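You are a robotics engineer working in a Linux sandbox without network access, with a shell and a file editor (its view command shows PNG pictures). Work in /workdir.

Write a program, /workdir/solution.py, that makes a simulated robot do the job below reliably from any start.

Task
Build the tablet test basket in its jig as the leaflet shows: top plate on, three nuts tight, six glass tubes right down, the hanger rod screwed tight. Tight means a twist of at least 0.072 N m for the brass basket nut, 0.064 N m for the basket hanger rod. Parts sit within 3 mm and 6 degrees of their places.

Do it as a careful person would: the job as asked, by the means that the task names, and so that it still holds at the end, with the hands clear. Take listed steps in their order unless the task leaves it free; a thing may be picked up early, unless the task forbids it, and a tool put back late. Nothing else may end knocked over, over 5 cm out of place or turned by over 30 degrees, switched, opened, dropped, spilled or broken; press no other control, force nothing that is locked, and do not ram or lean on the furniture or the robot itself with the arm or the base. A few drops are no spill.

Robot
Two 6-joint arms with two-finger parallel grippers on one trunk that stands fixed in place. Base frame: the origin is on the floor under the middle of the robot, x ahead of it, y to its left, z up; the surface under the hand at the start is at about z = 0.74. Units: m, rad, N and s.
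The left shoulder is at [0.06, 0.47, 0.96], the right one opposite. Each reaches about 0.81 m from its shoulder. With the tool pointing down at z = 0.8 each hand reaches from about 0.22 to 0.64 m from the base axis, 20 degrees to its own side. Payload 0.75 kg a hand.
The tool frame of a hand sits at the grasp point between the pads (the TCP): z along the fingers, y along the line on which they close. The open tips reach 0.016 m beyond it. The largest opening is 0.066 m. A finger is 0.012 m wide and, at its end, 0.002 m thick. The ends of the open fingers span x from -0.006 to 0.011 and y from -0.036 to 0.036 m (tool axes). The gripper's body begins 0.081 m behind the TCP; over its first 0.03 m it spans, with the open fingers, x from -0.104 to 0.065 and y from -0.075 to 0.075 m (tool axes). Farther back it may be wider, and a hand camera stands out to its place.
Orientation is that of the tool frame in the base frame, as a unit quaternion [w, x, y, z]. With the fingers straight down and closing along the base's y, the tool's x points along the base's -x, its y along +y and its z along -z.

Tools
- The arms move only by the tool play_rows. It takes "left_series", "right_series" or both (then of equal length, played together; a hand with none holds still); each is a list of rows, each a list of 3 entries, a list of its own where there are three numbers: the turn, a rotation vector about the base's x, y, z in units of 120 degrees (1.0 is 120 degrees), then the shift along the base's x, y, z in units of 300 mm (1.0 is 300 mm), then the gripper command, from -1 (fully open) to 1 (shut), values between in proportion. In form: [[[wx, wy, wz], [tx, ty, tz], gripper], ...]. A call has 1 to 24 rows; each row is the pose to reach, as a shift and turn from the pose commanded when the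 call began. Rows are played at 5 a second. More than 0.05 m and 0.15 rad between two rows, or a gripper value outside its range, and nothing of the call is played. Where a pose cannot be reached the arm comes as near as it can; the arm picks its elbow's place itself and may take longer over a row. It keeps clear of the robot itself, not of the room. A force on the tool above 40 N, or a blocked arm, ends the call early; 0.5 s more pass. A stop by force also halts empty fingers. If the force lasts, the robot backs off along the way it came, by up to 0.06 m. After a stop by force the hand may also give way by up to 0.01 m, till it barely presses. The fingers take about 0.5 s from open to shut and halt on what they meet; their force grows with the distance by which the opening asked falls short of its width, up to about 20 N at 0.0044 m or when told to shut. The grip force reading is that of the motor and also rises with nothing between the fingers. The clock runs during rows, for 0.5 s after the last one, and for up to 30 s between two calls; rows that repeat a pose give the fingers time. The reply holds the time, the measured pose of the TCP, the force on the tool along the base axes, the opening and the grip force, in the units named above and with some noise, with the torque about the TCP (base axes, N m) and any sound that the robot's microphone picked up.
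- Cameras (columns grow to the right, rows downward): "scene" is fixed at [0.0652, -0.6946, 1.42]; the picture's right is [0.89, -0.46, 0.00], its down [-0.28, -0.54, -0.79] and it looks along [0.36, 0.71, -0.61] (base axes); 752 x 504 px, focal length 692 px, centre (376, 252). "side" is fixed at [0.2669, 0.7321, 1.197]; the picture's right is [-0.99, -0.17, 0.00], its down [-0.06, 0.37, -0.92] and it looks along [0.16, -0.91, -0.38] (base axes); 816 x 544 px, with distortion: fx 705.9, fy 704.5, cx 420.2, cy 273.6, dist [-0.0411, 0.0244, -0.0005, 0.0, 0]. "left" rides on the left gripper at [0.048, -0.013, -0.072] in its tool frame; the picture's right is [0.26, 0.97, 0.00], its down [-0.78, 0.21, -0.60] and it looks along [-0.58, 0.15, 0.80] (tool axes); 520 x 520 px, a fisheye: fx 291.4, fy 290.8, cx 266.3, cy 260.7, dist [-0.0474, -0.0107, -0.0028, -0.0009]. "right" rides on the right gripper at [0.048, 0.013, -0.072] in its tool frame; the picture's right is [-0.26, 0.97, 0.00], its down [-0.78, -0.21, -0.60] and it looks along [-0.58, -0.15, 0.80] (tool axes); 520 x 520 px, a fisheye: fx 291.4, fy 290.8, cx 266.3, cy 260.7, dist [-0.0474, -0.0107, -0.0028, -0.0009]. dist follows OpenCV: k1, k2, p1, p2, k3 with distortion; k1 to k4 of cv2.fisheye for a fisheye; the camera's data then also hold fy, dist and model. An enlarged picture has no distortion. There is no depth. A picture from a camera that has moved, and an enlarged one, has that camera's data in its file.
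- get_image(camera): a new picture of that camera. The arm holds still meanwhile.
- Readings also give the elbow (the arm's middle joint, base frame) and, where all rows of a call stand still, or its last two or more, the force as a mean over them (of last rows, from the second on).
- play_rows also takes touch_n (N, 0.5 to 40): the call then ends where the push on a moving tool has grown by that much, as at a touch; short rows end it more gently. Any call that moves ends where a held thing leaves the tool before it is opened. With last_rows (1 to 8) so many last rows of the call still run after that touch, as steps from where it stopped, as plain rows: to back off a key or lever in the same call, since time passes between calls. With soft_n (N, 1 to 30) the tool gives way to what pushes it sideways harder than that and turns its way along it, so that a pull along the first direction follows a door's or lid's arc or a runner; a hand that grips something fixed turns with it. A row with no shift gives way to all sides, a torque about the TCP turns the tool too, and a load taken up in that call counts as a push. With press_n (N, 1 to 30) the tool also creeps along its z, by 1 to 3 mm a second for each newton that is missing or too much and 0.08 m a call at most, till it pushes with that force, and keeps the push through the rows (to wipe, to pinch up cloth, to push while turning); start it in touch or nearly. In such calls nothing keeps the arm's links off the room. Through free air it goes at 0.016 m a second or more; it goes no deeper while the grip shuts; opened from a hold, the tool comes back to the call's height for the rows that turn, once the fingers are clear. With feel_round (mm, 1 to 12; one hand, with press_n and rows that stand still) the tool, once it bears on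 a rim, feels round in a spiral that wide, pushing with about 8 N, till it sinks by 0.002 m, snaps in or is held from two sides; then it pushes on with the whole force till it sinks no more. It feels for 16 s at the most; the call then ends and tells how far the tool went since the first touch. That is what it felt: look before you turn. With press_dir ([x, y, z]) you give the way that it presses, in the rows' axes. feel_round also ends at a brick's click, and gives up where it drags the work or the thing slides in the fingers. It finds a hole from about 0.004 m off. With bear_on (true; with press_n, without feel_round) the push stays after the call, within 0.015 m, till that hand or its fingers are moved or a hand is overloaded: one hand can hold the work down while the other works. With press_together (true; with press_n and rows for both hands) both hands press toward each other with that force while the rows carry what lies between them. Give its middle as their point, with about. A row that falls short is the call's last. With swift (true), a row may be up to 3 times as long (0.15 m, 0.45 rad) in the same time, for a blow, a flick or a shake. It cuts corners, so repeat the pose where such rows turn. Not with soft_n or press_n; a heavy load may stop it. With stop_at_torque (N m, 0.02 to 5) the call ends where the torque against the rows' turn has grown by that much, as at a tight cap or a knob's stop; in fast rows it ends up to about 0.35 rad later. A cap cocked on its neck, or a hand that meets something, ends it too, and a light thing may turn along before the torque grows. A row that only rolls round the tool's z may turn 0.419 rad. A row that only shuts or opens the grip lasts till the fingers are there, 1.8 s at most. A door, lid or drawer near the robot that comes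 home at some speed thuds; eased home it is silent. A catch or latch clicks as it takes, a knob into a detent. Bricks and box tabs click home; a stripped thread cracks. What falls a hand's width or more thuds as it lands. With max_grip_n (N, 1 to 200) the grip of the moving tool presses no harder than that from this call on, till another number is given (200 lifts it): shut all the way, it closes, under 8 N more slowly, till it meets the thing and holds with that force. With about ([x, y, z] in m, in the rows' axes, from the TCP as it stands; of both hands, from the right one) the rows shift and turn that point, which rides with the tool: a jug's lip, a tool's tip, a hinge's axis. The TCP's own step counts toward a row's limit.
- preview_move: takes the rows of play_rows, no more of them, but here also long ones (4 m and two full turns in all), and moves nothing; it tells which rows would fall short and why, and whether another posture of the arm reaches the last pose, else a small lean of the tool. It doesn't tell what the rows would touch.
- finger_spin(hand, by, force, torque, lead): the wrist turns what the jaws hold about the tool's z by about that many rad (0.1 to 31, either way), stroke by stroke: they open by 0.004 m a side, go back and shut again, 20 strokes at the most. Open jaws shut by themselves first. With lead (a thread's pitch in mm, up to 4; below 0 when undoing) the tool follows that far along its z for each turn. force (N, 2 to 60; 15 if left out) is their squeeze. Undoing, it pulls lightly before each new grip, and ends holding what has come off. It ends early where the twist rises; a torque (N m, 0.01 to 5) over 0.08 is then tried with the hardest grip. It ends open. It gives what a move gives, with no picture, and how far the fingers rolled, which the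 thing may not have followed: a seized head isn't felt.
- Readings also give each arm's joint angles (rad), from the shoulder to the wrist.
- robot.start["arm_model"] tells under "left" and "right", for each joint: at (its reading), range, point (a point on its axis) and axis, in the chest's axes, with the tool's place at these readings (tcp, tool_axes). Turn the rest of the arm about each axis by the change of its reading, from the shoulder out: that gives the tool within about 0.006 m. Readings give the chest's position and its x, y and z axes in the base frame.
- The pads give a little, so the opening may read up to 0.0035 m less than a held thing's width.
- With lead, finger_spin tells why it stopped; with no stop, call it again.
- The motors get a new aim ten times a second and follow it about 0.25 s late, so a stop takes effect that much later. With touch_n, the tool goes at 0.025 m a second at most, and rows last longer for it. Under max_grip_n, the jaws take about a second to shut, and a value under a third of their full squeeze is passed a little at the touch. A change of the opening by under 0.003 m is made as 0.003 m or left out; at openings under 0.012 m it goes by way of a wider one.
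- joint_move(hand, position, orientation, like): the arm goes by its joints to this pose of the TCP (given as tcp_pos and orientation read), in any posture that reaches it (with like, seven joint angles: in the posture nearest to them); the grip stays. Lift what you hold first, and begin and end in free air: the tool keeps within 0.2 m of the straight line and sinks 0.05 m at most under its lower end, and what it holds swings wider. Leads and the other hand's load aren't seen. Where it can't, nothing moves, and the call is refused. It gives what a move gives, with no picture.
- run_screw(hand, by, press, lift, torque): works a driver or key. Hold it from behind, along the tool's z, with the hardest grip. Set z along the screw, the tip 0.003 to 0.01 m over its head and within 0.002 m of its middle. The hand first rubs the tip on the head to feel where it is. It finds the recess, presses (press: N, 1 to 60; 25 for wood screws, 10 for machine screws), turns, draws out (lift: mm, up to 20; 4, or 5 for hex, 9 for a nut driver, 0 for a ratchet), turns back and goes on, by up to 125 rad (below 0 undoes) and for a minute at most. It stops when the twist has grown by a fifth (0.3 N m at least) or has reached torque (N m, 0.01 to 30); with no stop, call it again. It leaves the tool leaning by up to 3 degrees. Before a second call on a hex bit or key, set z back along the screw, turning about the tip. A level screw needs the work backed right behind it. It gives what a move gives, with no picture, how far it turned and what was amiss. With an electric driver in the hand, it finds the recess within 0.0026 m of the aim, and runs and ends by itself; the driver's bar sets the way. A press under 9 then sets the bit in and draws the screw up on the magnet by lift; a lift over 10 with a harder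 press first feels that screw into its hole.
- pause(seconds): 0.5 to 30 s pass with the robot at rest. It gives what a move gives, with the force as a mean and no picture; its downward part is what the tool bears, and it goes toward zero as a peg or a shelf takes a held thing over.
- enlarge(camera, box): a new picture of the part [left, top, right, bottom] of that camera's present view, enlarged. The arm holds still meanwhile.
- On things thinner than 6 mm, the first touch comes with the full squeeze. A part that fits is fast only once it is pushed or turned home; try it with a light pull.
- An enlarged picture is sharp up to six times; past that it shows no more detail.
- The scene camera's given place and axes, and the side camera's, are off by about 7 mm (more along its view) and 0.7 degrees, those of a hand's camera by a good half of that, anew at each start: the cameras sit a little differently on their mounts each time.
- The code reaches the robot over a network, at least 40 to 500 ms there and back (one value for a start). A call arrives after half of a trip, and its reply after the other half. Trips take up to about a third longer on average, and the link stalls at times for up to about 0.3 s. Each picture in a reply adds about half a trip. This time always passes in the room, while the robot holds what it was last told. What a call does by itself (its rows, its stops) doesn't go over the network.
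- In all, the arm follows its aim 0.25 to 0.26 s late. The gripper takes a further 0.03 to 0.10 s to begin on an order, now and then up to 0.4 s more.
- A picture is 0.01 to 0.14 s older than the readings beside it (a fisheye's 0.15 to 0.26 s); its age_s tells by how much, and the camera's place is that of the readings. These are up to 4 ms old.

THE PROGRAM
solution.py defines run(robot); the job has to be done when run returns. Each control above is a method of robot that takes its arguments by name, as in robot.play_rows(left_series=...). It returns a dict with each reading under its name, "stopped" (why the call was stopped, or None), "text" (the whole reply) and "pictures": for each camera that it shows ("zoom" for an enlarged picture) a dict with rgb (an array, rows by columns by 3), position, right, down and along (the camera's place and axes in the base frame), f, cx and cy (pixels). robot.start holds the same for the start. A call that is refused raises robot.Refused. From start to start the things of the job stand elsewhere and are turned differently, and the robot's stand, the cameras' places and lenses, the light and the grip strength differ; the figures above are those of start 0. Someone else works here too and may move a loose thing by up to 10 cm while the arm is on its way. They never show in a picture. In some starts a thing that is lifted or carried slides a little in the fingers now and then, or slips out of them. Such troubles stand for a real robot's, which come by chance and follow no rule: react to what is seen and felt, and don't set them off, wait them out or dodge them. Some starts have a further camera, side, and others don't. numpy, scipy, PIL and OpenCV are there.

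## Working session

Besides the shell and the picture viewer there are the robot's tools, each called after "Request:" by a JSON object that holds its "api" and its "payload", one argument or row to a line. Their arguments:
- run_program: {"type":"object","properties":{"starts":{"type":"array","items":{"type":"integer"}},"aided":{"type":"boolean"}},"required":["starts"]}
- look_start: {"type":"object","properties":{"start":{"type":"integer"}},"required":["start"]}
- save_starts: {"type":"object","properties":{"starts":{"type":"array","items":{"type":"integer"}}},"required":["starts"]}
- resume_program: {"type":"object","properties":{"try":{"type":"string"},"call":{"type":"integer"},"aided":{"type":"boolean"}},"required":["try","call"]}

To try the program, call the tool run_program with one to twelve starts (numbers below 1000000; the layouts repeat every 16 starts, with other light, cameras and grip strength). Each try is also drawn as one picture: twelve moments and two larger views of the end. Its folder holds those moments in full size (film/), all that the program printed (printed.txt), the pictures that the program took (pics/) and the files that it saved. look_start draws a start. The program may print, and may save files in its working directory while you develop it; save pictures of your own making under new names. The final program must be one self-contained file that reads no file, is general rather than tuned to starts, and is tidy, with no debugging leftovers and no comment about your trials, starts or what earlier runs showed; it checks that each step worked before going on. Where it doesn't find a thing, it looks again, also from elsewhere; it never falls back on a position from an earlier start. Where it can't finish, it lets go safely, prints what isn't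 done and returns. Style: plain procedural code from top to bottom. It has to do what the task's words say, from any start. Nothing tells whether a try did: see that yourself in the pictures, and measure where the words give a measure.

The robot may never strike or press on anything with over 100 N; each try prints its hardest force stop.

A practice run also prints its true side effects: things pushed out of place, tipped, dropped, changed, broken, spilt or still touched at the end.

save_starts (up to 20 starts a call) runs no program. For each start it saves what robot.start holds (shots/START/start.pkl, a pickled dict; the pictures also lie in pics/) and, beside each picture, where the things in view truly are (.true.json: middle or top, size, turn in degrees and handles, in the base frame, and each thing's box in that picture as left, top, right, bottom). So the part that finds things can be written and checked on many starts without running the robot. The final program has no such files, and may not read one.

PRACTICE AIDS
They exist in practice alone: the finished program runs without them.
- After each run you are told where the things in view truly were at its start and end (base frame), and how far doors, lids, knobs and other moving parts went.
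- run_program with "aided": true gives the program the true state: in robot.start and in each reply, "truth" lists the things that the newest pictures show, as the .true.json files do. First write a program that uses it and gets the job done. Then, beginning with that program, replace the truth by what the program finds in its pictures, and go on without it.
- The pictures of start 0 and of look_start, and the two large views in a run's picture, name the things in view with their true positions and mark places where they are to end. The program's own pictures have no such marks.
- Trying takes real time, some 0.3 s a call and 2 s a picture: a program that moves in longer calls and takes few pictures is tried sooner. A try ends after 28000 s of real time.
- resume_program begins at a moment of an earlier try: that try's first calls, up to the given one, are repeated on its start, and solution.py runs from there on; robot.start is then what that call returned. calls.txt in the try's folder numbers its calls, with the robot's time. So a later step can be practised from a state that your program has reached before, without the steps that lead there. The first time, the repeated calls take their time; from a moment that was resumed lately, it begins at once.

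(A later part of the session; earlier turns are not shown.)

```bash
cd /workdir; ls; wc -l src/* dev/*.py; cat src/a_head.py src/b_arm.py
```

```text
dev
pics
runs
shots
solution.py
src
start0
   141 src/a_head.py
   117 src/b_arm.py
   293 src/c_see.py
   154 src/d_room.py
   176 src/e_find.py
   232 src/f_plan.py
   219 src/g_hand.py
    85 src/h_screw.py
    60 src/i_run.py
    13 dev/an1.py
    24 dev/an2.py
     7 dev/an3.py
     8 dev/an4.py
    21 dev/an5.py
    18 dev/an6.py
     5 dev/build.py
     9 dev/common.py
    41 dev/e1.py
    38 dev/e2.py
    62 dev/ex1.py
    59 dev/ex2.py
    63 dev/ex3.py
    37 dev/f1.py
    18 dev/f2.py
    30 dev/f3.py
    28 dev/fr.py
     2 dev/full.py
    13 dev/g1.py
    38 dev/g2.py
    42 dev/g3.py
    22 dev/k0.py
    21 dev/kin.py
    26 dev/l1.py
    29 dev/lib.py
    52 dev/m1.py
    13 dev/mont.py
    20 dev/n1.py
    18 dev/n2.py
    23 dev/n3.py
    12 dev/n4.py
    17 dev/n5.py
    20 dev/o1.py
     5 dev/o2.py
    14 dev/o3.py
    18 dev/o4.py
    15 dev/o5.py
    14 dev/o6.py
     9 dev/o7.py
    15 dev/ov.py
    29 dev/p1.py
    23 dev/sm.py
    71 dev/t.py
    19 dev/t1.py
    38 dev/tr.py
    41 dev/v0.py
    68 dev/v1.py
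    86 dev/wrap.py
    38 dev/x0.py
    28 dev/x1.py
  2857 total
"""Build the tablet test basket in its jig: top plate, three nuts, six tubes, hanger rod.

Poses are 4 x 4 matrices in metres. The "room" frame is level, with the table at TABLE.
Both arms are calibrated against the jig with their own cameras, and every part is found
again right before it is taken and measured in the fingers before it is set down.
"""
import cv2
import numpy as np
from scipy.optimize import least_squares
from scipy.spatial.transform import Rotation

cv2.setNumThreads(1)

# ---------------------------------------------------------------- the robot

HANDS = ("left", "right")
SIDE = {"left": 1.0, "right": -1.0}
UPPER_ARM = np.array([0.05955, 0.0, 0.3])
FOREARM = 0.3
HAND_LENGTH = 0.19974
JOINT_LOW = np.array([-3.0, -1.75, 0.5, -2.9, 0.25, -2.95])
JOINT_HIGH = np.array([3.0, 1.17, 3.0, 2.9, 2.15, 2.95])
TIP = 0.016
FULL_OPENING = 0.066
UP = np.array([0.0, 0.0, 1.0])

# ---------------------------------------------------------------- the parts
# Each part has its origin in the middle of its foot and z along its axis; the jig's origin is in its top face.

TABLE = 0.74
JIG_HALF, JIG_TOP = 0.062, 0.016
FLOOR, SHOULDER, STUD_TOP = 0.0032, 0.062, 0.0745
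POSTS = [0.041 * np.array([np.cos(a), np.sin(a)]) for a in np.radians([0, 120, 240])]
SOCKETS = [0.0285 * np.array([np.cos(a), np.sin(a)]) for a in np.radians([30, 90, 150, 210, 270, 330])]
PLATE_TOP, BOSS_TOP, BOSS_STUD_TOP = 0.0065, 0.0183, 0.024
NUT_TOP = 0.013
TUBE_RADIUS, TUBE_TOP, RIM = 0.012, 0.0775, 0.0008
KNOB_FOOT, ROD_TOP = 0.074, 0.090


# ---------------------------------------------------------------- geometry

def rot(vector):
    return cv2.Rodrigues(np.asarray(vector, float))[0]


def rot_y(angle):
    c, s = np.cos(angle), np.sin(angle)
    return np.array([[c, 0, s], [0, 1, 0], [-s, 0, c]])


def rot_z(angle):
    c, s = np.cos(angle), np.sin(angle)
    return np.array([[c, -s, 0], [s, c, 0], [0, 0, 1]])


def rotvec(matrix):
    return Rotation.from_matrix(matrix[:3, :3]).as_rotvec()


def pose(turn=None, place=(0, 0, 0)):
    result = np.eye(4)
    result[:3, 3] = place
    if turn is not None:
        result[:3, :3] = turn
    return result


def shift(x=0.0, y=0.0, z=0.0):
    return pose(None, (x, y, z))


def nudge(six):
    return pose(rot(six[:3]), six[3:6])


def inverse(frame):
    return pose(frame[:3, :3].T, -frame[:3, :3].T @ frame[:3, 3])


def apply(frame, points):
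    return np.asarray(points) @ frame[:3, :3].T + frame[:3, 3]


def length(vector):
    return float(np.linalg.norm(vector))


def unit(vector):
    return vector / (np.linalg.norm(vector, axis=-1, keepdims=True) + 1e-12)


def heading(vector):
    return float(np.arctan2(vector[1], vector[0]))


def wrap(angle, period=2 * np.pi):
    return (angle + period / 2) % period - period / 2


def swing(a, b):
    """The smallest rotation that takes direction a to direction b."""
    axis = np.cross(unit(a), unit(b))
    return rot(unit(axis) * np.arctan2(length(axis), unit(a) @ unit(b)))


def aim(yaw, tilt=0.0):
    """Fingers down, then leaning by tilt so that they point toward yaw, away from the camera."""
    return rot_z(yaw) @ rot_y(-tilt) @ np.diag([-1.0, 1.0, -1.0])


def between(a, b, share):
    turn = rot(rotvec(b[:3, :3] @ a[:3, :3].T) * share)
    return pose(turn @ a[:3, :3], a[:3, 3] + (b[:3, 3] - a[:3, 3]) * share)


# ---------------------------------------------------------------- kinematics

def shoulder(hand):
    return np.array([0.06, 0.47 * SIDE[hand], 0.96])


def forward(hand, q):
    turn = rot_z(q[0]) @ rot_y(q[1])
    elbow = shoulder(hand) + turn @ UPPER_ARM
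    turn = turn @ rot_y(q[2])
    wrist = elbow + FOREARM * turn[:, 2]
    turn = turn @ rot_z(q[3]) @ rot_y(q[4]) @ rot_z(q[5])
    return pose(turn, wrist + HAND_LENGTH * turn[:, 2])


def backward(hand, tool):
    """Joint angles with the elbow up; a pose beyond reach gives the straight arm."""
    wrist = tool[:3, 3] - HAND_LENGTH * tool[:3, 2] - shoulder(hand)
    upper, crook = length(UPPER_ARM), np.arctan2(UPPER_ARM[0], UPPER_ARM[2])
    bend = np.arccos(np.clip((wrist @ wrist - upper ** 2 - FOREARM ** 2) / (2 * upper * FOREARM), -1, 1))
    lean = np.arctan2(length(wrist[:2]), wrist[2]) - np.arctan2(FOREARM * np.sin(bend), upper + FOREARM * np.cos(bend))
    rest = (rot_z(heading(wrist)) @ rot_y(lean + bend)).T @ tool[:3, :3]
    return np.array([heading(wrist), lean - crook, bend + crook, np.arctan2(rest[1, 2], rest[0, 2]),
                     np.arccos(np.clip(rest[2, 2], -1, 1)), np.arctan2(rest[2, 1], -rest[2, 0])])



def located(arm, q=None):
    """Where the tool truly is in the room when the joints read q."""
    q = arm["q"] if q is None else q
    return shift(*arm["error"][6:9]) @ forward(arm["hand"], q + arm["error"][:6]) @ nudge(arm["error"][9:])


def joints_for(arm, tool):
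    return backward(arm["hand"], shift(*-arm["error"][6:9]) @ tool @ inverse(nudge(arm["error"][9:]))) - arm["error"][:6]


def within_reach(q):
    return bool((q > JOINT_LOW).all() and (q < JOINT_HIGH).all())


def lag(q, way):
    """How far the soft joints trail their command, from weight and from friction against their way."""
    forearm = rot_y(q[1] + q[2])
    tool = forearm @ rot_z(q[3]) @ rot_y(q[4])
    out = FOREARM * forearm[0, 2] + 0.07 * tool[0, 2]
    load = 1.6 * (rot_y(q[1]) @ UPPER_ARM)[0] + out
    pull = np.array([-tool[1, 2], tool[0, 2], 0.0])
    sag = np.array([0, 7.5 + 27 * load, 26 * out, 12 * pull @ forearm[:, 2], 16 * pull @ tool[:, 1], 0])
    drag = np.array([2.7, 3.5 + 27 * load, 9, 2.3, 2.5, 3.2])
    return (sag - way * drag) / 1000


# ---------------------------------------------------------------- moving

def new_arm(robot, hand):
    picture = robot.start["pictures"][hand]
    arm = {"robot": robot, "hand": hand, "error": np.zeros(15), "way": np.zeros(6), "grip": -1.0, "fixes": [], "held": None,
           "lens": (picture["f"], np.array([picture["cx"], picture["cy"]]), np.array(picture["rgb"].shape[1::-1]))}
    take_reading(arm, robot.start)
    arm["mount"] = inverse(located(arm)) @ camera_pose(picture)
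    return arm


def take_reading(arm, reply):
    hand = arm["hand"]
    turn = Rotation.from_quat(np.roll(reply[hand + "_orientation"], -1)).as_matrix()
    arm["q"] = backward(hand, pose(turn, reply[hand + "_tcp_pos"]))
    arm["width"] = reply[hand + "_width"]
    arm["force"] = np.array(reply[hand + "_wrist_force"])
    arm["torque"] = np.array(reply[hand + "_torque"])


def jump(arm, q):
    """Go by the joints to q. Afterwards the commanded pose is known again."""
    arm["command"] = q - lag(q, 0)
    tool = forward(arm["hand"], arm["command"])
    turn = np.roll(Rotation.from_matrix(tool[:3, :3]).as_quat(), 1)
    take_reading(arm, arm["robot"].joint_move(hand=arm["hand"], position=tool[:3, 3].tolist(), orientation=turn.tolist()))


def play(arm, steps, **options):
    """Play (joint command, grip) steps as rows. False if the robot stopped early."""
    hand, rows, last, pace = arm["hand"], [], arm["command"], 3.3 if options.get("swift") else 1
    for command, grip in steps:
        a, b = forward(hand, last), forward(hand, command)
        count = int(max(length(b[:3, 3] - a[:3, 3]) / 0.04, length(rotvec(b @ inverse(a))) / 0.13) / pace) + 1
        rows += [(last + (command - last) * (i + 1) / count, grip) for i in range(count)]
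        last = command
    for first in range(0, len(rows), 24):
        origin, series = forward(hand, arm["command"]), []
        for command, grip in rows[first:first + 24]:
            tool = forward(hand, command)
            series.append([(rotvec(tool @ inverse(origin)) / np.radians(120)).tolist(),
                           ((tool[:3, 3] - origin[:3, 3]) / 0.3).tolist(), float(grip)])
        reply = arm["robot"].play_rows(**{hand + "_series": series}, **options)
        take_reading(arm, reply)
        arm["command"], arm["grip"] = command, grip
        if reply["stopped"] or "out of reach" in reply["text"]:
            arm["stopped"] = reply["stopped"] or "out of reach"
            jump(arm, arm["q"])
            return False
    return True


def commands_for(arm, path, start):
    """Joint commands that lead the soft joints from start along the path."""
    commands, moved = [], np.zeros(6, bool)
    for q in path:
        moving = np.abs(q - start) > 0.0007
        arm["way"] = np.where(moving, np.sign(q - start), arm["way"])
        start, moved = np.where(moving, q, start), moved | moving
        commands.append(np.where(moved, q - lag(q, arm["way"]), arm["command"]))
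    return commands


def follow(arm, path, grip=None, hold=1, **options):
    commands = commands_for(arm, path, arm["q"])
    grip = arm["grip"] if grip is None else grip
    return play(arm, [(command, grip) for command in commands + commands[-1:] * hold], **options)


def straight(arm, start, goal, step):
    count = int(max(length(goal[:3, 3] - start[:3, 3]) / step, length(rotvec(goal @ inverse(start))) / 0.1)) + 1
    return [joints_for(arm, between(start, goal, (i + 1) / count)) for i in range(count)]


def by_joints(start, goal):
    count = int(np.abs((goal - start) * [1.6, 1.6, 1.2, 1, 1, 1]).max() / 0.11) + 1
    return [start + (goal - start) * (i + 1) / count for i in range(count)]


def glide(arm, goal, step=0.006, **options):
    return follow(arm, straight(arm, located(arm), goal, step), **options)


def grip_for(opening):
    return float(np.clip(1 - 2 * opening / FULL_OPENING, -1, 1))


def set_fingers(arm, opening, **options):
    return play(arm, [(arm["command"], grip_for(opening))] * 2, **options)
```

```bash
cd /workdir; cat src/c_see.py
```

```text
# ---------------------------------------------------------------- pictures

def camera_pose(picture):
    u, _, v = np.linalg.svd(np.array([picture["right"], picture["down"], picture["along"]]).T)
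    return pose(u @ v, picture["position"])


def pixels(view, points):
    local = apply(inverse(view["camera"]), points)
    return local[..., :2] * (view["focal"] / np.maximum(local[..., 2:], 1e-4)) + view["centre"]


def sample(image, spots):
    return cv2.remap(image, np.clip(spots, -9, 9999).astype(np.float32), None, cv2.INTER_LINEAR)


def clear_of_fingers(view, mount, size, margin=0.001):
    """A mask of the picture without its border and without the fingers."""
    mask = np.pad(np.ones(np.array(size) - 8, np.uint8), 4)
    for side in (1, -1):
        corners = [(x, side * (view["width"] / 2 + y), TIP + margin - back) for back in (0, 0.075)
                   for x in (-0.0014 - margin - 0.355 * back, 0.0084 + margin + 0.25 * back)
                   for y in (0.06 * back - margin, 0.002 + margin + 0.55 * back)]
        spots = pixels({**view, "camera": mount}, np.array(corners)).clip(-20000, 20000)
        cv2.fillConvexPoly(mask, cv2.convexHull(spots.astype(np.int32)), 0)
    return mask


def snap(arm, box, sharpest=np.inf):
    """An enlarged picture of the hand's camera, at most of that focal length, with the posture it was taken in."""
    picture = arm["robot"].enlarge(camera=arm["hand"], box=[int(side) for side in box])["pictures"]["zoom"]
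    side = int(len(picture["rgb"]) * min(sharpest / picture["f"], 1))
    scale = side / len(picture["rgb"])
    image = cv2.resize(np.sqrt(picture["rgb"].astype(np.float32) / 255), (side, side), interpolation=cv2.INTER_AREA)
    view = {"image": cv2.GaussianBlur(image, (0, 0), 0.7), "slopes": {},
            "focal": scale * picture["f"], "centre": scale * np.array([picture["cx"], picture["cy"]]) - 0.5,
            "camera": located(arm) @ arm["mount"], "q": arm["q"], "width": arm["width"]}
    return {**view, "clear": clear_of_fingers(view, arm["mount"], (side, side))}


def look_at(arm, centre, radius):
    """A picture that just holds the ball round centre."""
    focal, middle, size = arm["lens"]
    local = apply(inverse(located(arm) @ arm["mount"]), centre)
    angle = np.arctan2(length(local[:2]), local[2])
    half = np.clip(focal * radius / length(local), 45, 150)
    middle = np.clip(middle + focal * angle * (1 - 0.05 * angle ** 2) * unit(local[:2]), half + 30, size - half - 30)
    corner, half = np.round(middle - half), round(half)
    return snap(arm, [*corner, *(corner + 2 * half)], 5000 * length(local))


def in_sight(view, points):
    return sample(view["clear"], pixels(view, points)[None])[0] > 0


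# ---------------------------------------------------------------- outlines
# An outline is an array of edge points: place, tangent, and the way to the brighter side (zero if unknown).

def circle(eye, radius, z, centre=(0, 0), count=24, arc=(0, 180), bright=0):
    """arc is in degrees from the side that faces the eye; bright is 1 outside and -1 inside."""
    half = np.radians(arc[0] + (np.arange(count // 2) + 0.5) / (count // 2) * (arc[1] - arc[0]))
    angles = heading(eye[:2] - centre) + np.r_[half, -half]
    out = np.stack([np.cos(angles), np.sin(angles), 0 * angles], 1)
    return np.stack([[*centre, z] + radius * out, out[:, [1, 0, 2]] * [-1, 1, 0], bright * out], 1)


def segment(start, end, count, bright=(0, 0, 0)):
    start, end = np.array(start, float), np.array(end, float)
    places = start + (np.arange(count)[:, None] + 0.5) / count * (end - start)
    return np.stack([places, 0 * places + unit(end - start), 0 * places + bright], 1)


def flanks(eye, radius, low, high, centre=(0, 0), count=8, bright=0):
    """The two sides of a cylinder as the eye sees them."""
    spread = np.arccos(min(radius / (length(eye[:2] - centre) + 1e-9), 1))
    lines = []
    for angle in heading(eye[:2] - centre) + np.array([spread, -spread]):
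        out = np.array([np.cos(angle), np.sin(angle), 0])
        lines.append(segment([*centre, low] + radius * out, [*centre, high] + radius * out, count, bright * out))
    return np.vstack(lines)


def finger_edges(eye, width):
    lines = []
    for side in (1, -1):
        y = side * width / 2
        lines.append(segment((0.0084, y + side * 0.002, TIP), (0.01449, y + side * 0.01505, TIP - 0.03), 14))
        if side * eye[1] < width / 2 - 0.002:
            lines.append(segment((-0.0014, y, TIP), (-0.0227, y + side * 0.00588, TIP - 0.06), 20))
            lines.append(segment((0.0006, y, TIP), (0.0064, y, TIP), 5))
    return np.vstack(lines)


def jig_edges(eye):
    lines = [circle(eye, 0.0489, 0.010, count=60, arc=(70, 180), bright=1), circle(eye, 0.0489, 0.003, count=36, arc=(0, 75), bright=1)]
    for quarter in range(4):
        out, along = rot_z(quarter * np.pi / 2)[:, :2].T * JIG_HALF
        lines.append(segment(out - along, out + along, 24, -unit(out)))
        if eye @ unit(out) > JIG_HALF + 0.01:
            for end in (1, -1):
                lines.append(segment(out + end * along - JIG_TOP * UP, out + 0.3 * end * along - JIG_TOP * UP, 8))
    for post in POSTS:
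        lines += [flanks(eye, 0.0045, 0.010, SHOULDER, post, 12), circle(eye, 0.0045, SHOULDER, post, 12),
                  flanks(eye, 0.00185, SHOULDER + 0.003, STUD_TOP - 0.001, post, 6)]
    for socket in SOCKETS:
        lines += [circle(eye, 0.01375, 0.010, socket, 20), circle(eye, 0.013, FLOOR, socket, 8, (120, 180))]
    return np.vstack(lines)


def plate_edges(eye):
    lines = [circle(eye, 0.049, PLATE_TOP, count=50, arc=(70, 180), bright=1), circle(eye, 0.049, 0, count=36, arc=(0, 80), bright=1),
             circle(eye, 0.007, BOSS_TOP, count=20, bright=-1)]
    for socket in SOCKETS:
        lines += [circle(eye, 0.0136, PLATE_TOP, socket, 24), circle(eye, 0.013, 0, socket, 12, (110, 180))]
    return np.vstack(lines + [circle(eye, 0.0033, PLATE_TOP, post, 12) for post in POSTS])


def nut_edges(eye):
    top = eye[2] > 0.0065
    return np.vstack([circle(eye, 0.0076, NUT_TOP, count=40), flanks(eye, 0.0076, 0.004, NUT_TOP - 0.001),
                      circle(eye, 0.0076, 0.003, count=40), circle(eye, 0.0064, 0, count=30),
                      circle(eye, 0.00225, NUT_TOP if top else 0, count=16, bright=1)])


def rod_edges(eye):
    return np.vstack([circle(eye, 0.0109, ROD_TOP, count=40), circle(eye, 0.0109, KNOB_FOOT, count=40),
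                      flanks(eye, 0.0109, KNOB_FOOT + 0.001, ROD_TOP - 0.001), flanks(eye, 0.004, 0.015, KNOB_FOOT, count=20)])


def tube_edges(eye):
    """Both faces of the wall, and both borders of the two white rims."""
    lines = [flanks(eye, radius, 0.004, TUBE_TOP - 0.004, count=12) for radius in (TUBE_RADIUS, TUBE_RADIUS - 2 * RIM)]
    for z in (RIM, TUBE_TOP - RIM):
        places, tangents, out = np.moveaxis(circle(eye, TUBE_RADIUS - RIM, z, bright=1), 1, 0)
        across = unit(np.cross(tangents, eye - places))
        half = RIM * (abs((across * out).sum(1)) + abs(across[:, 2]))[:, None]
        lines += [np.stack([places + side * half * across, tangents, -side * across], 1) for side in (1, -1)]
    return np.vstack(lines)


EDGES = {"jig": jig_edges, "plate": plate_edges, "nut": nut_edges, "rod": rod_edges, "tube": tube_edges}

# The opaque cylinders of each kind: centre, radius, bottom, top, centres of tube holes.
DRUMS = {"jig": [((0, 0), 0.0489, 0, 0.010, SOCKETS)] + [(post, 0.0045, 0.010, SHOULDER, ()) for post in POSTS],
         "plate": [((0, 0), 0.049, 0, PLATE_TOP, SOCKETS), ((0, 0), 0.007, PLATE_TOP, BOSS_TOP, ())],
         "nut": [((0, 0), 0.0076, 0.003, NUT_TOP, ()), ((0, 0), 0.0064, 0, 0.003, ())],
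         "rod": [((0, 0), 0.0109, KNOB_FOOT, ROD_TOP, ()), ((0, 0), 0.004, 0, KNOB_FOOT, ())],
         "tube": []}


def hidden(thing, eye, points, margin=0.0002):
    to_thing = inverse(thing["pose"])
    points = apply(to_thing, points)
    rays = apply(to_thing, eye) - points + 1e-9
    result = np.zeros(len(points), bool)
    for centre, radius, bottom, top, holes in DRUMS[thing["kind"]]:
        ends = np.sort((np.array([[bottom + margin], [top - margin]]) - points[:, 2]) / rays[:, 2], 0).clip(0, 1)
        flat = points[:, :2] - centre
        nearest = np.clip(-(flat * rays[:, :2]).sum(1) / (rays[:, :2] ** 2).sum(1), *ends)
        hit = (ends[0] < ends[1]) & (((flat + nearest[:, None] * rays[:, :2]) ** 2).sum(1) < (radius - margin) ** 2)
        for hole in holes:
            hit &= (((flat + ends[..., None] * rays[:, :2] - hole) ** 2).sum(2) > 0.0139 ** 2).any(0)
        result |= hit
    return result


def carried(frame, edges):
    return edges @ frame[:3, :3].T + np.outer([1, 0, 0], frame[:3, 3])


def moved(things, move):
    return [{**thing, "pose": move @ thing["pose"]} for thing in things]


def outline(view, things, others=()):
    """The edges of the things that the view should show."""
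    eye = view["camera"][:3, 3]
    edges = np.vstack([carried(thing["pose"], EDGES[thing["kind"]](apply(inverse(thing["pose"]), eye))) for thing in things])
    edges = edges[in_sight(view, edges[:, 0])]
    for thing in [*things, *others]:
        edges = edges[~hidden(thing, eye, edges[:, 0])]
    return edges


# ---------------------------------------------------------------- matching outlines to pictures

def edge_pixels(view, edges):
    """Pixel, unit normal toward the brighter side, and whether that side is known."""
    spots = pixels(view, edges[:, 0])
    normals = unit(pixels(view, edges[:, 0] + 1e-4 * edges[:, 1]) - spots)[:, ::-1] * [1, -1]
    lean = ((pixels(view, edges[:, 0] + 1e-4 * edges[:, 2]) - spots) * normals).sum(1)
    return spots, np.where(lean[:, None] < 0, -normals, normals), np.abs(lean) > 1e-4


def doubled(normals):
    return np.stack([normals[:, 0] ** 2 - normals[:, 1] ** 2, 2 * normals[:, 0] * normals[:, 1]], 1)


def nearest_edges(view, spots, normals, signed, reach):
    """Offset along each normal to the best edge in the picture, and its contrast if it runs the right way."""
    offsets = np.arange(-np.ceil(reach) - 1, np.ceil(reach) + 1.01, 0.5)
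    lines = spots[:, None] + offsets[:, None] * normals[:, None]
    aside = (normals[:, ::-1] * [1, -1])[:, None]
    profile = sum(sample(view["image"], lines + k * aside) for k in (-1.2, 0, 1.2)) / 3
    change = profile[:, 2:] - profile[:, :-2]
    contrast = np.linalg.norm(change, axis=2) * ~(signed[:, None] & (change.sum(2) < 0))
    before, here, after = contrast[:, :-2], contrast[:, 1:-1], contrast[:, 2:]
    merit = np.sqrt(here) * ((here >= before) & (here > after)) * np.exp(-(offsets[2:-2] / reach) ** 2)
    best = np.arange(len(spots)), merit.argmax(1)
    bend = np.minimum(before[best] - 2 * here[best] + after[best], -1e-9)
    gap = offsets[2:-2][best[1]] + np.clip(0.25 * (before[best] - after[best]) / bend, -0.5, 0.5)
    slopes = unit(sample(slope_field(view, 0.5), (spots + gap[:, None] * normals)[None])[0])
    return gap, here[best] * (merit[best] > 0) * ((slopes * doubled(normals)).sum(1) > 0.75)


def fit(views, shape, pivot, spread, reach):
    """The rigid move that lays shape(view, move) on the pictures' edges, and the share of edges that match.

    spread is how far the move may turn about and shift along the axes of the pivot; reach is the first search range.
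    """
    six, spread = np.zeros(6), np.array(spread, float) + 1e-7
    for share in (1, 0.7, 0.45, 0.28, 0.15, 0, 0):
        now = pivot @ nudge(six)
        rows, gaps, weights = [np.zeros((0, 6))], [[]], [[]]
        widest = 2.0
        for view in views:
            edges = shape(view, now @ inverse(pivot))
            if len(edges) < 8:
                continue
            spots, normals, signed = edge_pixels(view, edges)
            slopes = np.stack([((pixels(view, edges[:, 0] + 1e-5 * axis) - spots) * normals).sum(1) / 1e-5 for axis in pivot[:3, :3].T], 1)
            width = max(share * reach * np.median(np.linalg.norm(slopes, axis=1)), 2.0)
            gap, contrast = nearest_edges(view, spots, normals, signed, width)
            levers = (edges[:, 0] - now[:3, 3]) @ pivot[:3, :3]
            rows.append(np.hstack([np.cross(levers, slopes), slopes]) * spread)
            gaps.append(gap)
            weights.append(np.clip((contrast - 0.008) / 0.04, 0, 1))
            widest = max(widest, width)
        rows, gaps, weights = np.vstack(rows), np.concatenate(gaps), np.concatenate(weights)
        step = np.zeros(6)
        for turn in range(6):
            scale = max(widest * 0.6 * 0.7 ** turn, 0.6)
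            trust = weights / (1 + ((gaps - rows @ step) / scale) ** 2) ** 2 / (4 * scale ** 2)
            step = np.linalg.solve(rows.T @ (trust[:, None] * rows) + np.eye(6), rows.T @ (trust * gaps) - six / spread)
        six = six + step * spread
    matched = (np.abs(gaps - rows @ step) < 0.9) * np.minimum(3 * weights, 1)
    return pivot @ nudge(six) @ inverse(pivot), matched.sum() / max(len(matched), 30)


def slope_field(view, blur):
    """Direction of the picture's edges as a doubled angle, at full length from a modest contrast on."""
    blur = max(round(blur * 2) / 2, 0.5)
    if blur not in view["slopes"]:
        view["slopes"][blur] = doubled_slopes(cv2.GaussianBlur(view["image"], (0, 0), blur), 0.05 / (1 + blur))
    return view["slopes"][blur]


def doubled_slopes(image, full):
    across, down = cv2.Sobel(image, -1, 1, 0, scale=1 / 8), cv2.Sobel(image, -1, 0, 1, scale=1 / 8)
    field = np.dstack([(across * across - down * down).sum(2), (2 * across * down).sum(2)])
    power = np.linalg.norm(field, axis=2, keepdims=True)
    return field / (power + full ** 2)


def scan(views, things, others, turns, span, step, pivot=None):
    """The best move among the turns about the pivot, each with all shifts within span along its x and y."""
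    pivot, best = pose(None, things[0]["pose"][:3, 3]) if pivot is None else pivot, (-np.inf, None)
    ticks = np.arange(-round(span / step), round(span / step) + 1) * step
    shifts = np.stack(np.meshgrid(ticks, ticks), -1).reshape(-1, 2) @ pivot[:3, :2].T
    for turn in turns:
        move = pivot @ turn @ inverse(pivot)
        total, count = np.zeros(len(shifts)), 0
        for view in views:
            edges = outline(view, moved(things, move), others)
            edges = edges[::len(edges) // 150 + 1]
            if len(edges) < 8:
                continue
            wanted = doubled(edge_pixels(view, edges)[1])
            blur = 0.45 * step * view["focal"] / length(edges[:, 0].mean(0) - view["camera"][:3, 3])
            total += np.einsum("spk,pk->s", sample(slope_field(view, blur), pixels(view, shifts[:, None] + edges[:, 0])), wanted)
            count += len(edges)
        total /= max(count, 30)
        if total.max() > best[0]:
            best = (total.max(), shift(*shifts[total.argmax()]) @ move)
    return best[1]


def match(views, things, others, spread, reach, pivot=None):
    """Fit things as one body. Returns its move and the share of its edges that match."""
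    pivot = things[0]["pose"] if pivot is None else pivot
    return fit(views, lambda view, move: outline(view, moved(things, move), others), pivot, spread, reach)
```

```bash
cd /workdir; cat src/d_room.py src/e_find.py
```

```text
# ---------------------------------------------------------------- calibration

ERROR_SPREAD = np.r_[[0.05] * 6, 0.03, 0.03, 0.01, [0.005] * 3, [0.001] * 3]
LOOKOUTS = [(0.27, 0.16), (0.27, -0.02), (0.27, 0.32), (0.40, 0.10)]


def resting_place(arm):
    return pose(aim(0), (0.30, 0.42 * SIDE[arm["hand"]], 1.03))


def go_high(arm, tool):
    """Move through the free air above everything on the table."""
    q = joints_for(arm, tool)
    return within_reach(q) and follow(arm, by_joints(arm["q"], q), hold=2)


def measure_mount(arm):
    """Find the camera's place on the hand from the outlines of the fingers."""
    views = []
    for opening in (0.030, 0.048, FULL_OPENING):
        set_fingers(arm, opening)
        views.append({**snap(arm, [130, 110, 400, 380]), "camera": arm["mount"]})
    eye, best = arm["mount"][:3, 3], (0, None)
    for first in (shift(), shift(0.004), shift(-0.004), shift(y=0.004), shift(y=-0.004)):
        for reach, turn in ((0.005, 0.003), (0.001, 0.01)):
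            move, share = fit(views, lambda view, move: carried(move @ first, finger_edges(eye, view["width"])),
                              pose(None, eye), [turn] * 3 + [0.005] * 3, reach)
            first = move @ first
        if share > best[0]:
            best = (share, first)
        if share > 0.8:
            break
    if best[0] > 0.5:
        arm["mount"] = inverse(best[1]) @ arm["mount"]
    return best[0] > 0.5


def calibrate(job, arm):
    """Fit the arm's errors to all camera poses that the jig has given."""
    def misfit(scaled):
        trial, rows = {**arm, "error": scaled * ERROR_SPREAD}, [scaled]
        for q, jig_in_camera in arm["fixes"]:
            off = inverse(job["basket"][0]["pose"]) @ located(trial, q) @ arm["mount"] @ jig_in_camera
            rows += [apply(off, 0.04 * UP) / 0.0005 - 80 * UP, cv2.Rodrigues(off[:3, :3])[0].ravel() / 0.003]
        return np.concatenate(rows)
    arm["error"] = least_squares(misfit, arm["error"] / ERROR_SPREAD, loss="soft_l1", f_scale=2, max_nfev=12).x * ERROR_SPREAD


def laid_flat(view, image, z, low, step, size):
    """An image of the view laid on the level plane at height z, in cells of one step from low on."""
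    lens = np.array([[view["focal"], 0, view["centre"][0]], [0, view["focal"], view["centre"][1]], [0, 0, 1]])
    plane = np.array([[step, 0, low[0]], [0, step, low[1]], [0, 0, z], [0, 0, 1]])
    warp = lens @ inverse(view["camera"])[:3] @ plane
    flat = cv2.warpPerspective(image, warp, size, flags=cv2.INTER_LINEAR | cv2.WARP_INVERSE_MAP)
    flat[np.add.outer(warp[2, 1] * np.arange(size[1]), warp[2, 0] * np.arange(size[0])) < 0.02 - warp[2, 2]] = 0
    return flat


def peaks(score, apart, floor, most):
    tops = np.argwhere((score >= cv2.dilate(score, np.ones((2 * apart + 1,) * 2))) & (score > floor))
    return sorted(map(tuple, tops), key=lambda top: -score[top])[:most]


def jig_guesses(view):
    """Poses of light squares with a dark disc in them."""
    low, step, usual = np.array([0.2, -0.4]), 0.004, np.median(view["image"].min(2))
    grey = laid_flat(view, (view["image"].min(2) - usual) * view["clear"], TABLE + JIG_TOP, low, step, (140, 210))
    x, y = np.meshgrid(*[np.arange(-24, 25) * step] * 2)
    yaws, scores = np.radians(np.arange(-45, 45, 10)), []
    for yaw in yaws:
        square = np.maximum(abs(x * np.cos(yaw) + y * np.sin(yaw)), abs(y * np.cos(yaw) - x * np.sin(yaw)))
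        zones = [(np.hypot(x, y) > 0.055) & (square < 0.058), np.hypot(x, y) < 0.045, (square > 0.068) & (square < 0.082)]
        light, disc, around = [cv2.filter2D(grey, -1, zone / zone.sum()) for zone in zones]
        scores.append(np.minimum(light - disc, light - around))
    return [pose(rot_z(yaws[np.argmax(scores, 0)[top]]), [*(low + step * np.array(top[::-1])), TABLE + JIG_TOP])
            for top in peaks(np.max(scores, 0), 10, 0.03, 3)]


def match_basket(view, basket, others, doubt):
    """The move that lays the basket on the picture when the camera's place is in doubt by that much."""
    move = np.eye(4)
    if doubt > 0.002:
        tries = [shift(z=z * doubt) @ pose(rot_z(yaw * doubt)) for z in (-1, -0.5, 0, 0.5, 1) for yaw in (-5, -2.5, 0, 2.5, 5)]
        move = scan([view], basket, others, tries if doubt > 0.008 else [np.eye(4)], doubt, max(doubt / 8, 0.001))
        move = match([view], moved(basket, move), others, [3 * doubt] * 3 + [doubt] * 3, 0.004)[0] @ move
    better, share = match([view], moved(basket, move), others, [0.01] * 3 + [0.003] * 3, 0.0015)
    return better @ move, share


def add_fix(job, arm, view, seen):
    arm["fixes"].append((view["q"], inverse(view["camera"]) @ seen))
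    calibrate(job, arm)


def find_jig(job, arm):
    """Look for the jig with an arm that is not yet calibrated."""
    for x, y in LOOKOUTS:
        place = np.array([x, y * SIDE[arm["hand"]], 0.99])
        if not go_high(arm, pose(aim(-0.5 * SIDE[arm["hand"]], 0.4), place)):
            continue
        arm["measured"] = arm.get("measured") or measure_mount(arm)
        for guess in jig_guesses(snap(arm, [110, 60, 410, 360])) if arm["measured"] else []:
            view = look_at(arm, guess[:3, 3] + 0.02 * UP, 0.12)
            jigs = [{"kind": "jig", "pose": guess @ pose(rot_z(quarter * np.pi / 2))} for quarter in range(4)]
            fits = [(*match_basket(view, [jig], [], 0.02), jig["pose"]) for jig in jigs]
            move, share, start = max(fits, key=lambda result: result[1])
            if share > 0.55:
                seen = move @ start
                if not job["basket"]:
                    job["basket"].append({"kind": "jig", "pose": pose(rot_z(heading(seen[:, 0])), [*seen[:2, 3], TABLE + JIG_TOP])})
                add_fix(job, arm, view, seen)
                return True
    return False


def sight_jig(job, arm, doubt):
    """Take the jig from where the hand is, and improve the calibration with it."""
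    view = look_at(arm, job["basket"][0]["pose"][:3, 3] + 0.02 * UP, 0.095 + doubt)
    move, share = match_basket(view, [job["basket"][0]], [], doubt)
    if share > 0.55:
        add_fix(job, arm, view, move @ job["basket"][0]["pose"])
    return share > 0.55


def facing_jig(job, arm, turn, distance, height, slant):
    """A tool pose turned about the jig from the shoulder's side, with the jig slant ahead of the fingers."""
    centre = job["basket"][0]["pose"][:3, 3]
    yaw = heading(centre - shoulder(arm["hand"])) + turn * SIDE[arm["hand"]]
    for back in np.arange(distance, 0.4, 0.02):
        tilt = np.clip(np.arctan2(back + 0.06, height + 0.05) - slant, 0, 0.8)
        tool = pose(aim(yaw, tilt), centre + rot_z(yaw) @ [-back, 0, height])
        if within_reach(joints_for(arm, tool)):
            break
    return tool


def calibrate_arm(job, arm):
    if not find_jig(job, arm):
        return False
    for turn, distance, height, slant in ((0, 0.12, 0.2, 0.1), (0.7, 0.12, 0.17, 0.5), (0.9, 0.06, 0.17, 0.0),
                                          (0, 0.02, 0.15, 0.5), (-0.5, 0.04, 0.16, -0.1), (-0.2, 0.16, 0.15, 0.2)):
        if go_high(arm, facing_jig(job, arm, turn, distance, height, slant)):
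            sight_jig(job, arm, 0.016 if len(arm["fixes"]) < 4 else 0.006)
    return len(arm["fixes"]) >= 4


def anchor_room(job, arm):
    """Lay the room's axes on this arm's base."""
    pivot = pose(None, shoulder(arm["hand"]))
    back = pivot @ pose(rot_z(-arm["error"][0])) @ inverse(pivot) @ shift(*-arm["error"][6:8])
    job["basket"][0]["pose"] = back @ job["basket"][0]["pose"]
    arm["error"][[0, 6, 7]] = 0


# ---------------------------------------------------------------- finding the loose parts

MAP_LOW, MAP_STEP, MAP_SIZE = np.array([0.17, -0.51]), 0.0015, (370, 750)
LENGTH = {"plate": BOSS_STUD_TOP, "nut": NUT_TOP, "tube": TUBE_TOP, "rod": ROD_TOP}
RADIUS = {"plate": 0.049, "nut": 0.0078, "tube": TUBE_RADIUS, "rod": 0.011}
CONVINCING = {"plate": 0.4, "nut": 0.32, "tube": 0.28, "rod": 0.33}


def middle(thing):
    return apply(thing["pose"], LENGTH[thing["kind"]] / 2 * UP)


def upright(thing):
    return thing["pose"][2, 2] > 0.95


def light_lines(image):
    lines = cv2.morphologyEx(image.min(2), cv2.MORPH_TOPHAT, cv2.getStructuringElement(cv2.MORPH_ELLIPSE, (11, 11)))
    return np.clip((lines - 0.01) / 0.08, 0, 1)


def any_edges(image):
    return np.linalg.norm(doubled_slopes(image, 0.02), axis=2)


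def brassy(image):
    red, green, blue = np.moveaxis(image, 2, 0)
    return np.clip((np.minimum(red, green) - blue) / (red + 0.05) / 0.12 - 1, 0, 1) * (red > green)


def reddish(image):
    red, green, blue = np.moveaxis(image, 2, 0)
    return np.clip((red - np.maximum(green, blue)) / (red + 0.05) / 0.12 - 1.5, 0, 1)


def not_table(image):
    red, green, blue = np.moveaxis(image, 2, 0)
    return np.clip(2.5 - (2 * green - red - blue) / (green + 0.05) / 0.06, 0, 1)


def maps_of(views, clue, heights):
    """The mean of a clue over all views, on level planes at these heights above the table."""
    sums = np.zeros((len(heights), *MAP_SIZE[::-1], 2), np.float32)
    for view in views:
        layer = np.dstack([cv2.GaussianBlur(clue(view["image"]), (0, 0), 1.0) * view["clear"], view["clear"]]).astype(np.float32)
        for total, height in zip(sums, heights):
            total += laid_flat(view, layer, TABLE + height, MAP_LOW, MAP_STEP, MAP_SIZE)
    return sums[..., 0] / (sums[..., 1] + 0.3)


def ring_score(plane, rings, band):
    """How much more the plane shows on the rings (centre, radius) than beside them."""
    half = int((max(length(centre) + radius for centre, radius in rings) + 3 * band) / MAP_STEP)
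    cells = np.stack(np.meshgrid(*[np.arange(-half, half + 1) * MAP_STEP] * 2), -1)
    off = np.min([abs(np.linalg.norm(cells - centre, axis=2) - radius) for centre, radius in rings], 0)
    on, beside = off < band, (off > 1.6 * band) & (off < 3 * band)
    return cv2.filter2D(plane, -1, on / on.sum() - beside / beside.sum(), borderType=cv2.BORDER_CONSTANT)


def best_spots(scores, apart, floor, most):
    """Peaks over a list of score maps, as (which map, x and y)."""
    scores = np.array(scores)
    return [(int(scores[:, row, column].argmax()), MAP_LOW + MAP_STEP * np.array([column, row]))
            for row, column in peaks(scores.max(0), int(apart / MAP_STEP), floor, most)]


def lying(yaw, slope=0.0):
    return pose(rot_z(yaw) @ rot_y(np.pi / 2 - slope))


def standing_guesses(views):
    """Guesses as (kind, pose, doubt about its place, turns to try from that pose)."""
    still, guesses = [np.eye(4)], []
    feet = (0, 0.008)
    rims = [ring_score(plane, [((0, 0), 0.0112)], 0.0013) for plane in maps_of(views, light_lines, np.add(feet, TUBE_TOP))]
    for which, spot in best_spots(rims, 0.012, 0.07, 14):
        guesses.append(("tube", shift(*spot, TABLE + feet[which]), 0.003, still))
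    faces, yaws = maps_of(views, any_edges, [PLATE_TOP])[0], np.radians(np.arange(0, 60, 6))
    plates = [ring_score(faces, [((0, 0), 0.049)] + [(rot_z(yaw)[:2, :2] @ socket, 0.0136) for socket in SOCKETS], 0.0015) for yaw in yaws]
    for which, spot in best_spots(plates, 0.04, 0.06, 3):
        guesses += [("plate", pose(rot_z(yaws[which] + half), [*spot, TABLE]), 0.003, still) for half in (0, np.pi / 3)]
    for _, spot in best_spots([ring_score(maps_of(views, brassy, [0.009])[0], [((0, 0), 0)], 0.007)], 0.008, 0.2, 8):
        guesses.append(("nut", shift(*spot, TABLE), 0.003, still))
    for _, spot in best_spots([ring_score(maps_of(views, reddish, [0.089])[0], [((0, 0), 0)], 0.01)], 0.02, 0.2, 4):
        guesses.append(("rod", shift(*spot, TABLE + 0.005), 0.003, still))
    return guesses


def lying_tube_guesses(views):
    """Find pairs of long lines a tube's width apart."""
    sums, fine = np.zeros((*MAP_SIZE[::-1], 3), np.float32), (2 * MAP_SIZE[0], 2 * MAP_SIZE[1])
    for view in views:
        flat = laid_flat(view, np.dstack([view["image"], view["clear"]]), TABLE + 0.015, MAP_LOW, MAP_STEP / 2, fine)
        clear = cv2.erode(flat[..., 3], np.ones((5, 5)))[..., None]
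        sums += cv2.resize(np.dstack([doubled_slopes(flat[..., :3], 0.006) * clear, clear]), MAP_SIZE, interpolation=cv2.INTER_AREA)
    field = sums[..., :2] / (sums[..., 2:] + 1)
    x, y = np.meshgrid(*[np.arange(-28, 29) * MAP_STEP] * 2)
    yaws, scores = np.radians(np.arange(0, 180, 7.5)), []
    for yaw in yaws:
        along, across = x * np.cos(yaw) + y * np.sin(yaw), y * np.cos(yaw) - x * np.sin(yaw)
        lines = field @ np.float32([-np.cos(2 * yaw), -np.sin(2 * yaw)])
        bands = [(abs(along) < 0.033) & (abs(across - off) < 0.004) for off in (-0.012, 0.012, -0.025, 0.025)]
        left, right, *beside = [cv2.filter2D(lines, -1, band / band.sum()) for band in bands]
        scores.append(np.minimum(left, right) - np.clip(beside, 0, 1).mean(0))
    rests = [(0.012, 0.012), (0.012, 0.021), (0.021, 0.012), (0.012, 0.03), (0.03, 0.012), (0.02, 0.02)]
    return [("tube", shift(*spot, TABLE), 0.021,
             [shift(z=(a + b) / 2) @ lying(yaws[which] + off, np.arcsin((b - a) / TUBE_TOP)) @ shift(z=-TUBE_TOP / 2)
              for a, b in rests for off in (-0.1, 0, 0.1)]) for which, spot in best_spots(scores, 0.025, 0.1, 14)]


def fallen_guesses(views, kind):
    if kind == "tube":
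        return lying_tube_guesses(views)
    clue, radius, at = (brassy, 0.0076, NUT_TOP / 2) if kind == "nut" else (reddish, 0.0109, 0.082)
    turns = [lying(yaw, 0.05 * (kind == "rod")) @ shift(z=-at) for yaw in np.radians(np.arange(0, 360, 6 if kind == "rod" else 15))]
    spots = best_spots([ring_score(maps_of(views, clue, [1.2 * radius])[0], [((0, 0), 0)], 0.9 * radius)], 0.01, 0.2, 6)
    return [(kind, shift(*spot, TABLE + radius), 0.004, turns) for _, spot in spots if kind != "plate"]


def freedom(thing, doubt, tip=0.004):
    """How far a fit may turn and shift a part that rests on the table."""
    if upright(thing):
        return [tip, tip, 0.05 * (thing["kind"] == "plate"), doubt, doubt, 0.0015]
    return [0.08, 0.08, 0, doubt, doubt, doubt]


def confirm(views, kind, start, doubt, turns, others):
    """Fit a guess in the views that show it best. Returns the thing and the share of its edges that match."""
    thing = {"kind": kind, "pose": start}
    spots = axis_points({"kind": kind, "pose": start @ turns[0]})
    views = [view for view in views if in_sight(view, spots).any()]
    views = sorted(views, key=lambda view: length(view["camera"][:3, 3] - spots[3]) / view["focal"] / in_sight(view, spots).mean() ** 2)[:5]
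    thing = moved([thing], scan(views, [thing], others, turns, doubt, 0.001 + doubt / 28))[0]
    move, share = match(views, [thing], others, freedom(thing, 0.003), 0.002)
    return moved([thing], move)[0], share


def axis_points(thing, count=7):
    return apply(thing["pose"], np.outer(np.linspace(0.1, 0.9, count), LENGTH[thing["kind"]] * UP))


def overlap(a, b):
    apart = np.linalg.norm(axis_points(a)[:, None] - axis_points(b), axis=2).min()
    return apart < 0.75 * (RADIUS[a["kind"]] + RADIUS[b["kind"]])


def find_parts(views, wanted, basket):
    """The best supported loose parts, at most wanted[kind] of each."""
    found = []

    def accept(guesses):
        results = [confirm(views, *guess, basket) for guess in guesses
                   if wanted[guess[0]] and length(guess[1][:2, 3] - basket[0]["pose"][:2, 3]) > 0.05]
        for thing, share in sorted(results, key=lambda result: -result[1]):
            room = wanted[thing["kind"]] - sum(other["kind"] == thing["kind"] for other in found)
            if room and share > CONVINCING[thing["kind"]] and not any(overlap(thing, other) for other in found):
                found.append(thing)

    accept(standing_guesses(views))
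    for kind in ("tube", "nut", "rod"):
        if sum(thing["kind"] == kind for thing in found) < wanted[kind]:
            accept(fallen_guesses(views, kind))
    return found


def free_table(views, things):
    """For each cell of the map, how far it is to anything low that isn't one of the parts."""
    free = (maps_of(views, lambda image: 1 - not_table(image), [0.008])[0] > 0.4).astype(np.uint8)
    for thing in things:
        if thing["kind"] in ("plate", "nut") or not upright(thing):
            for point in axis_points(thing):
                centre = np.round((point[:2] - MAP_LOW) / MAP_STEP).astype(int).tolist()
                cv2.circle(free, centre, int((RADIUS[thing["kind"]] + 0.005 * upright(thing)) / MAP_STEP), 1, -1)
    return cv2.distanceTransform(cv2.morphologyEx(free, cv2.MORPH_CLOSE, np.ones((5, 5))), cv2.DIST_L2, 5) * MAP_STEP
```

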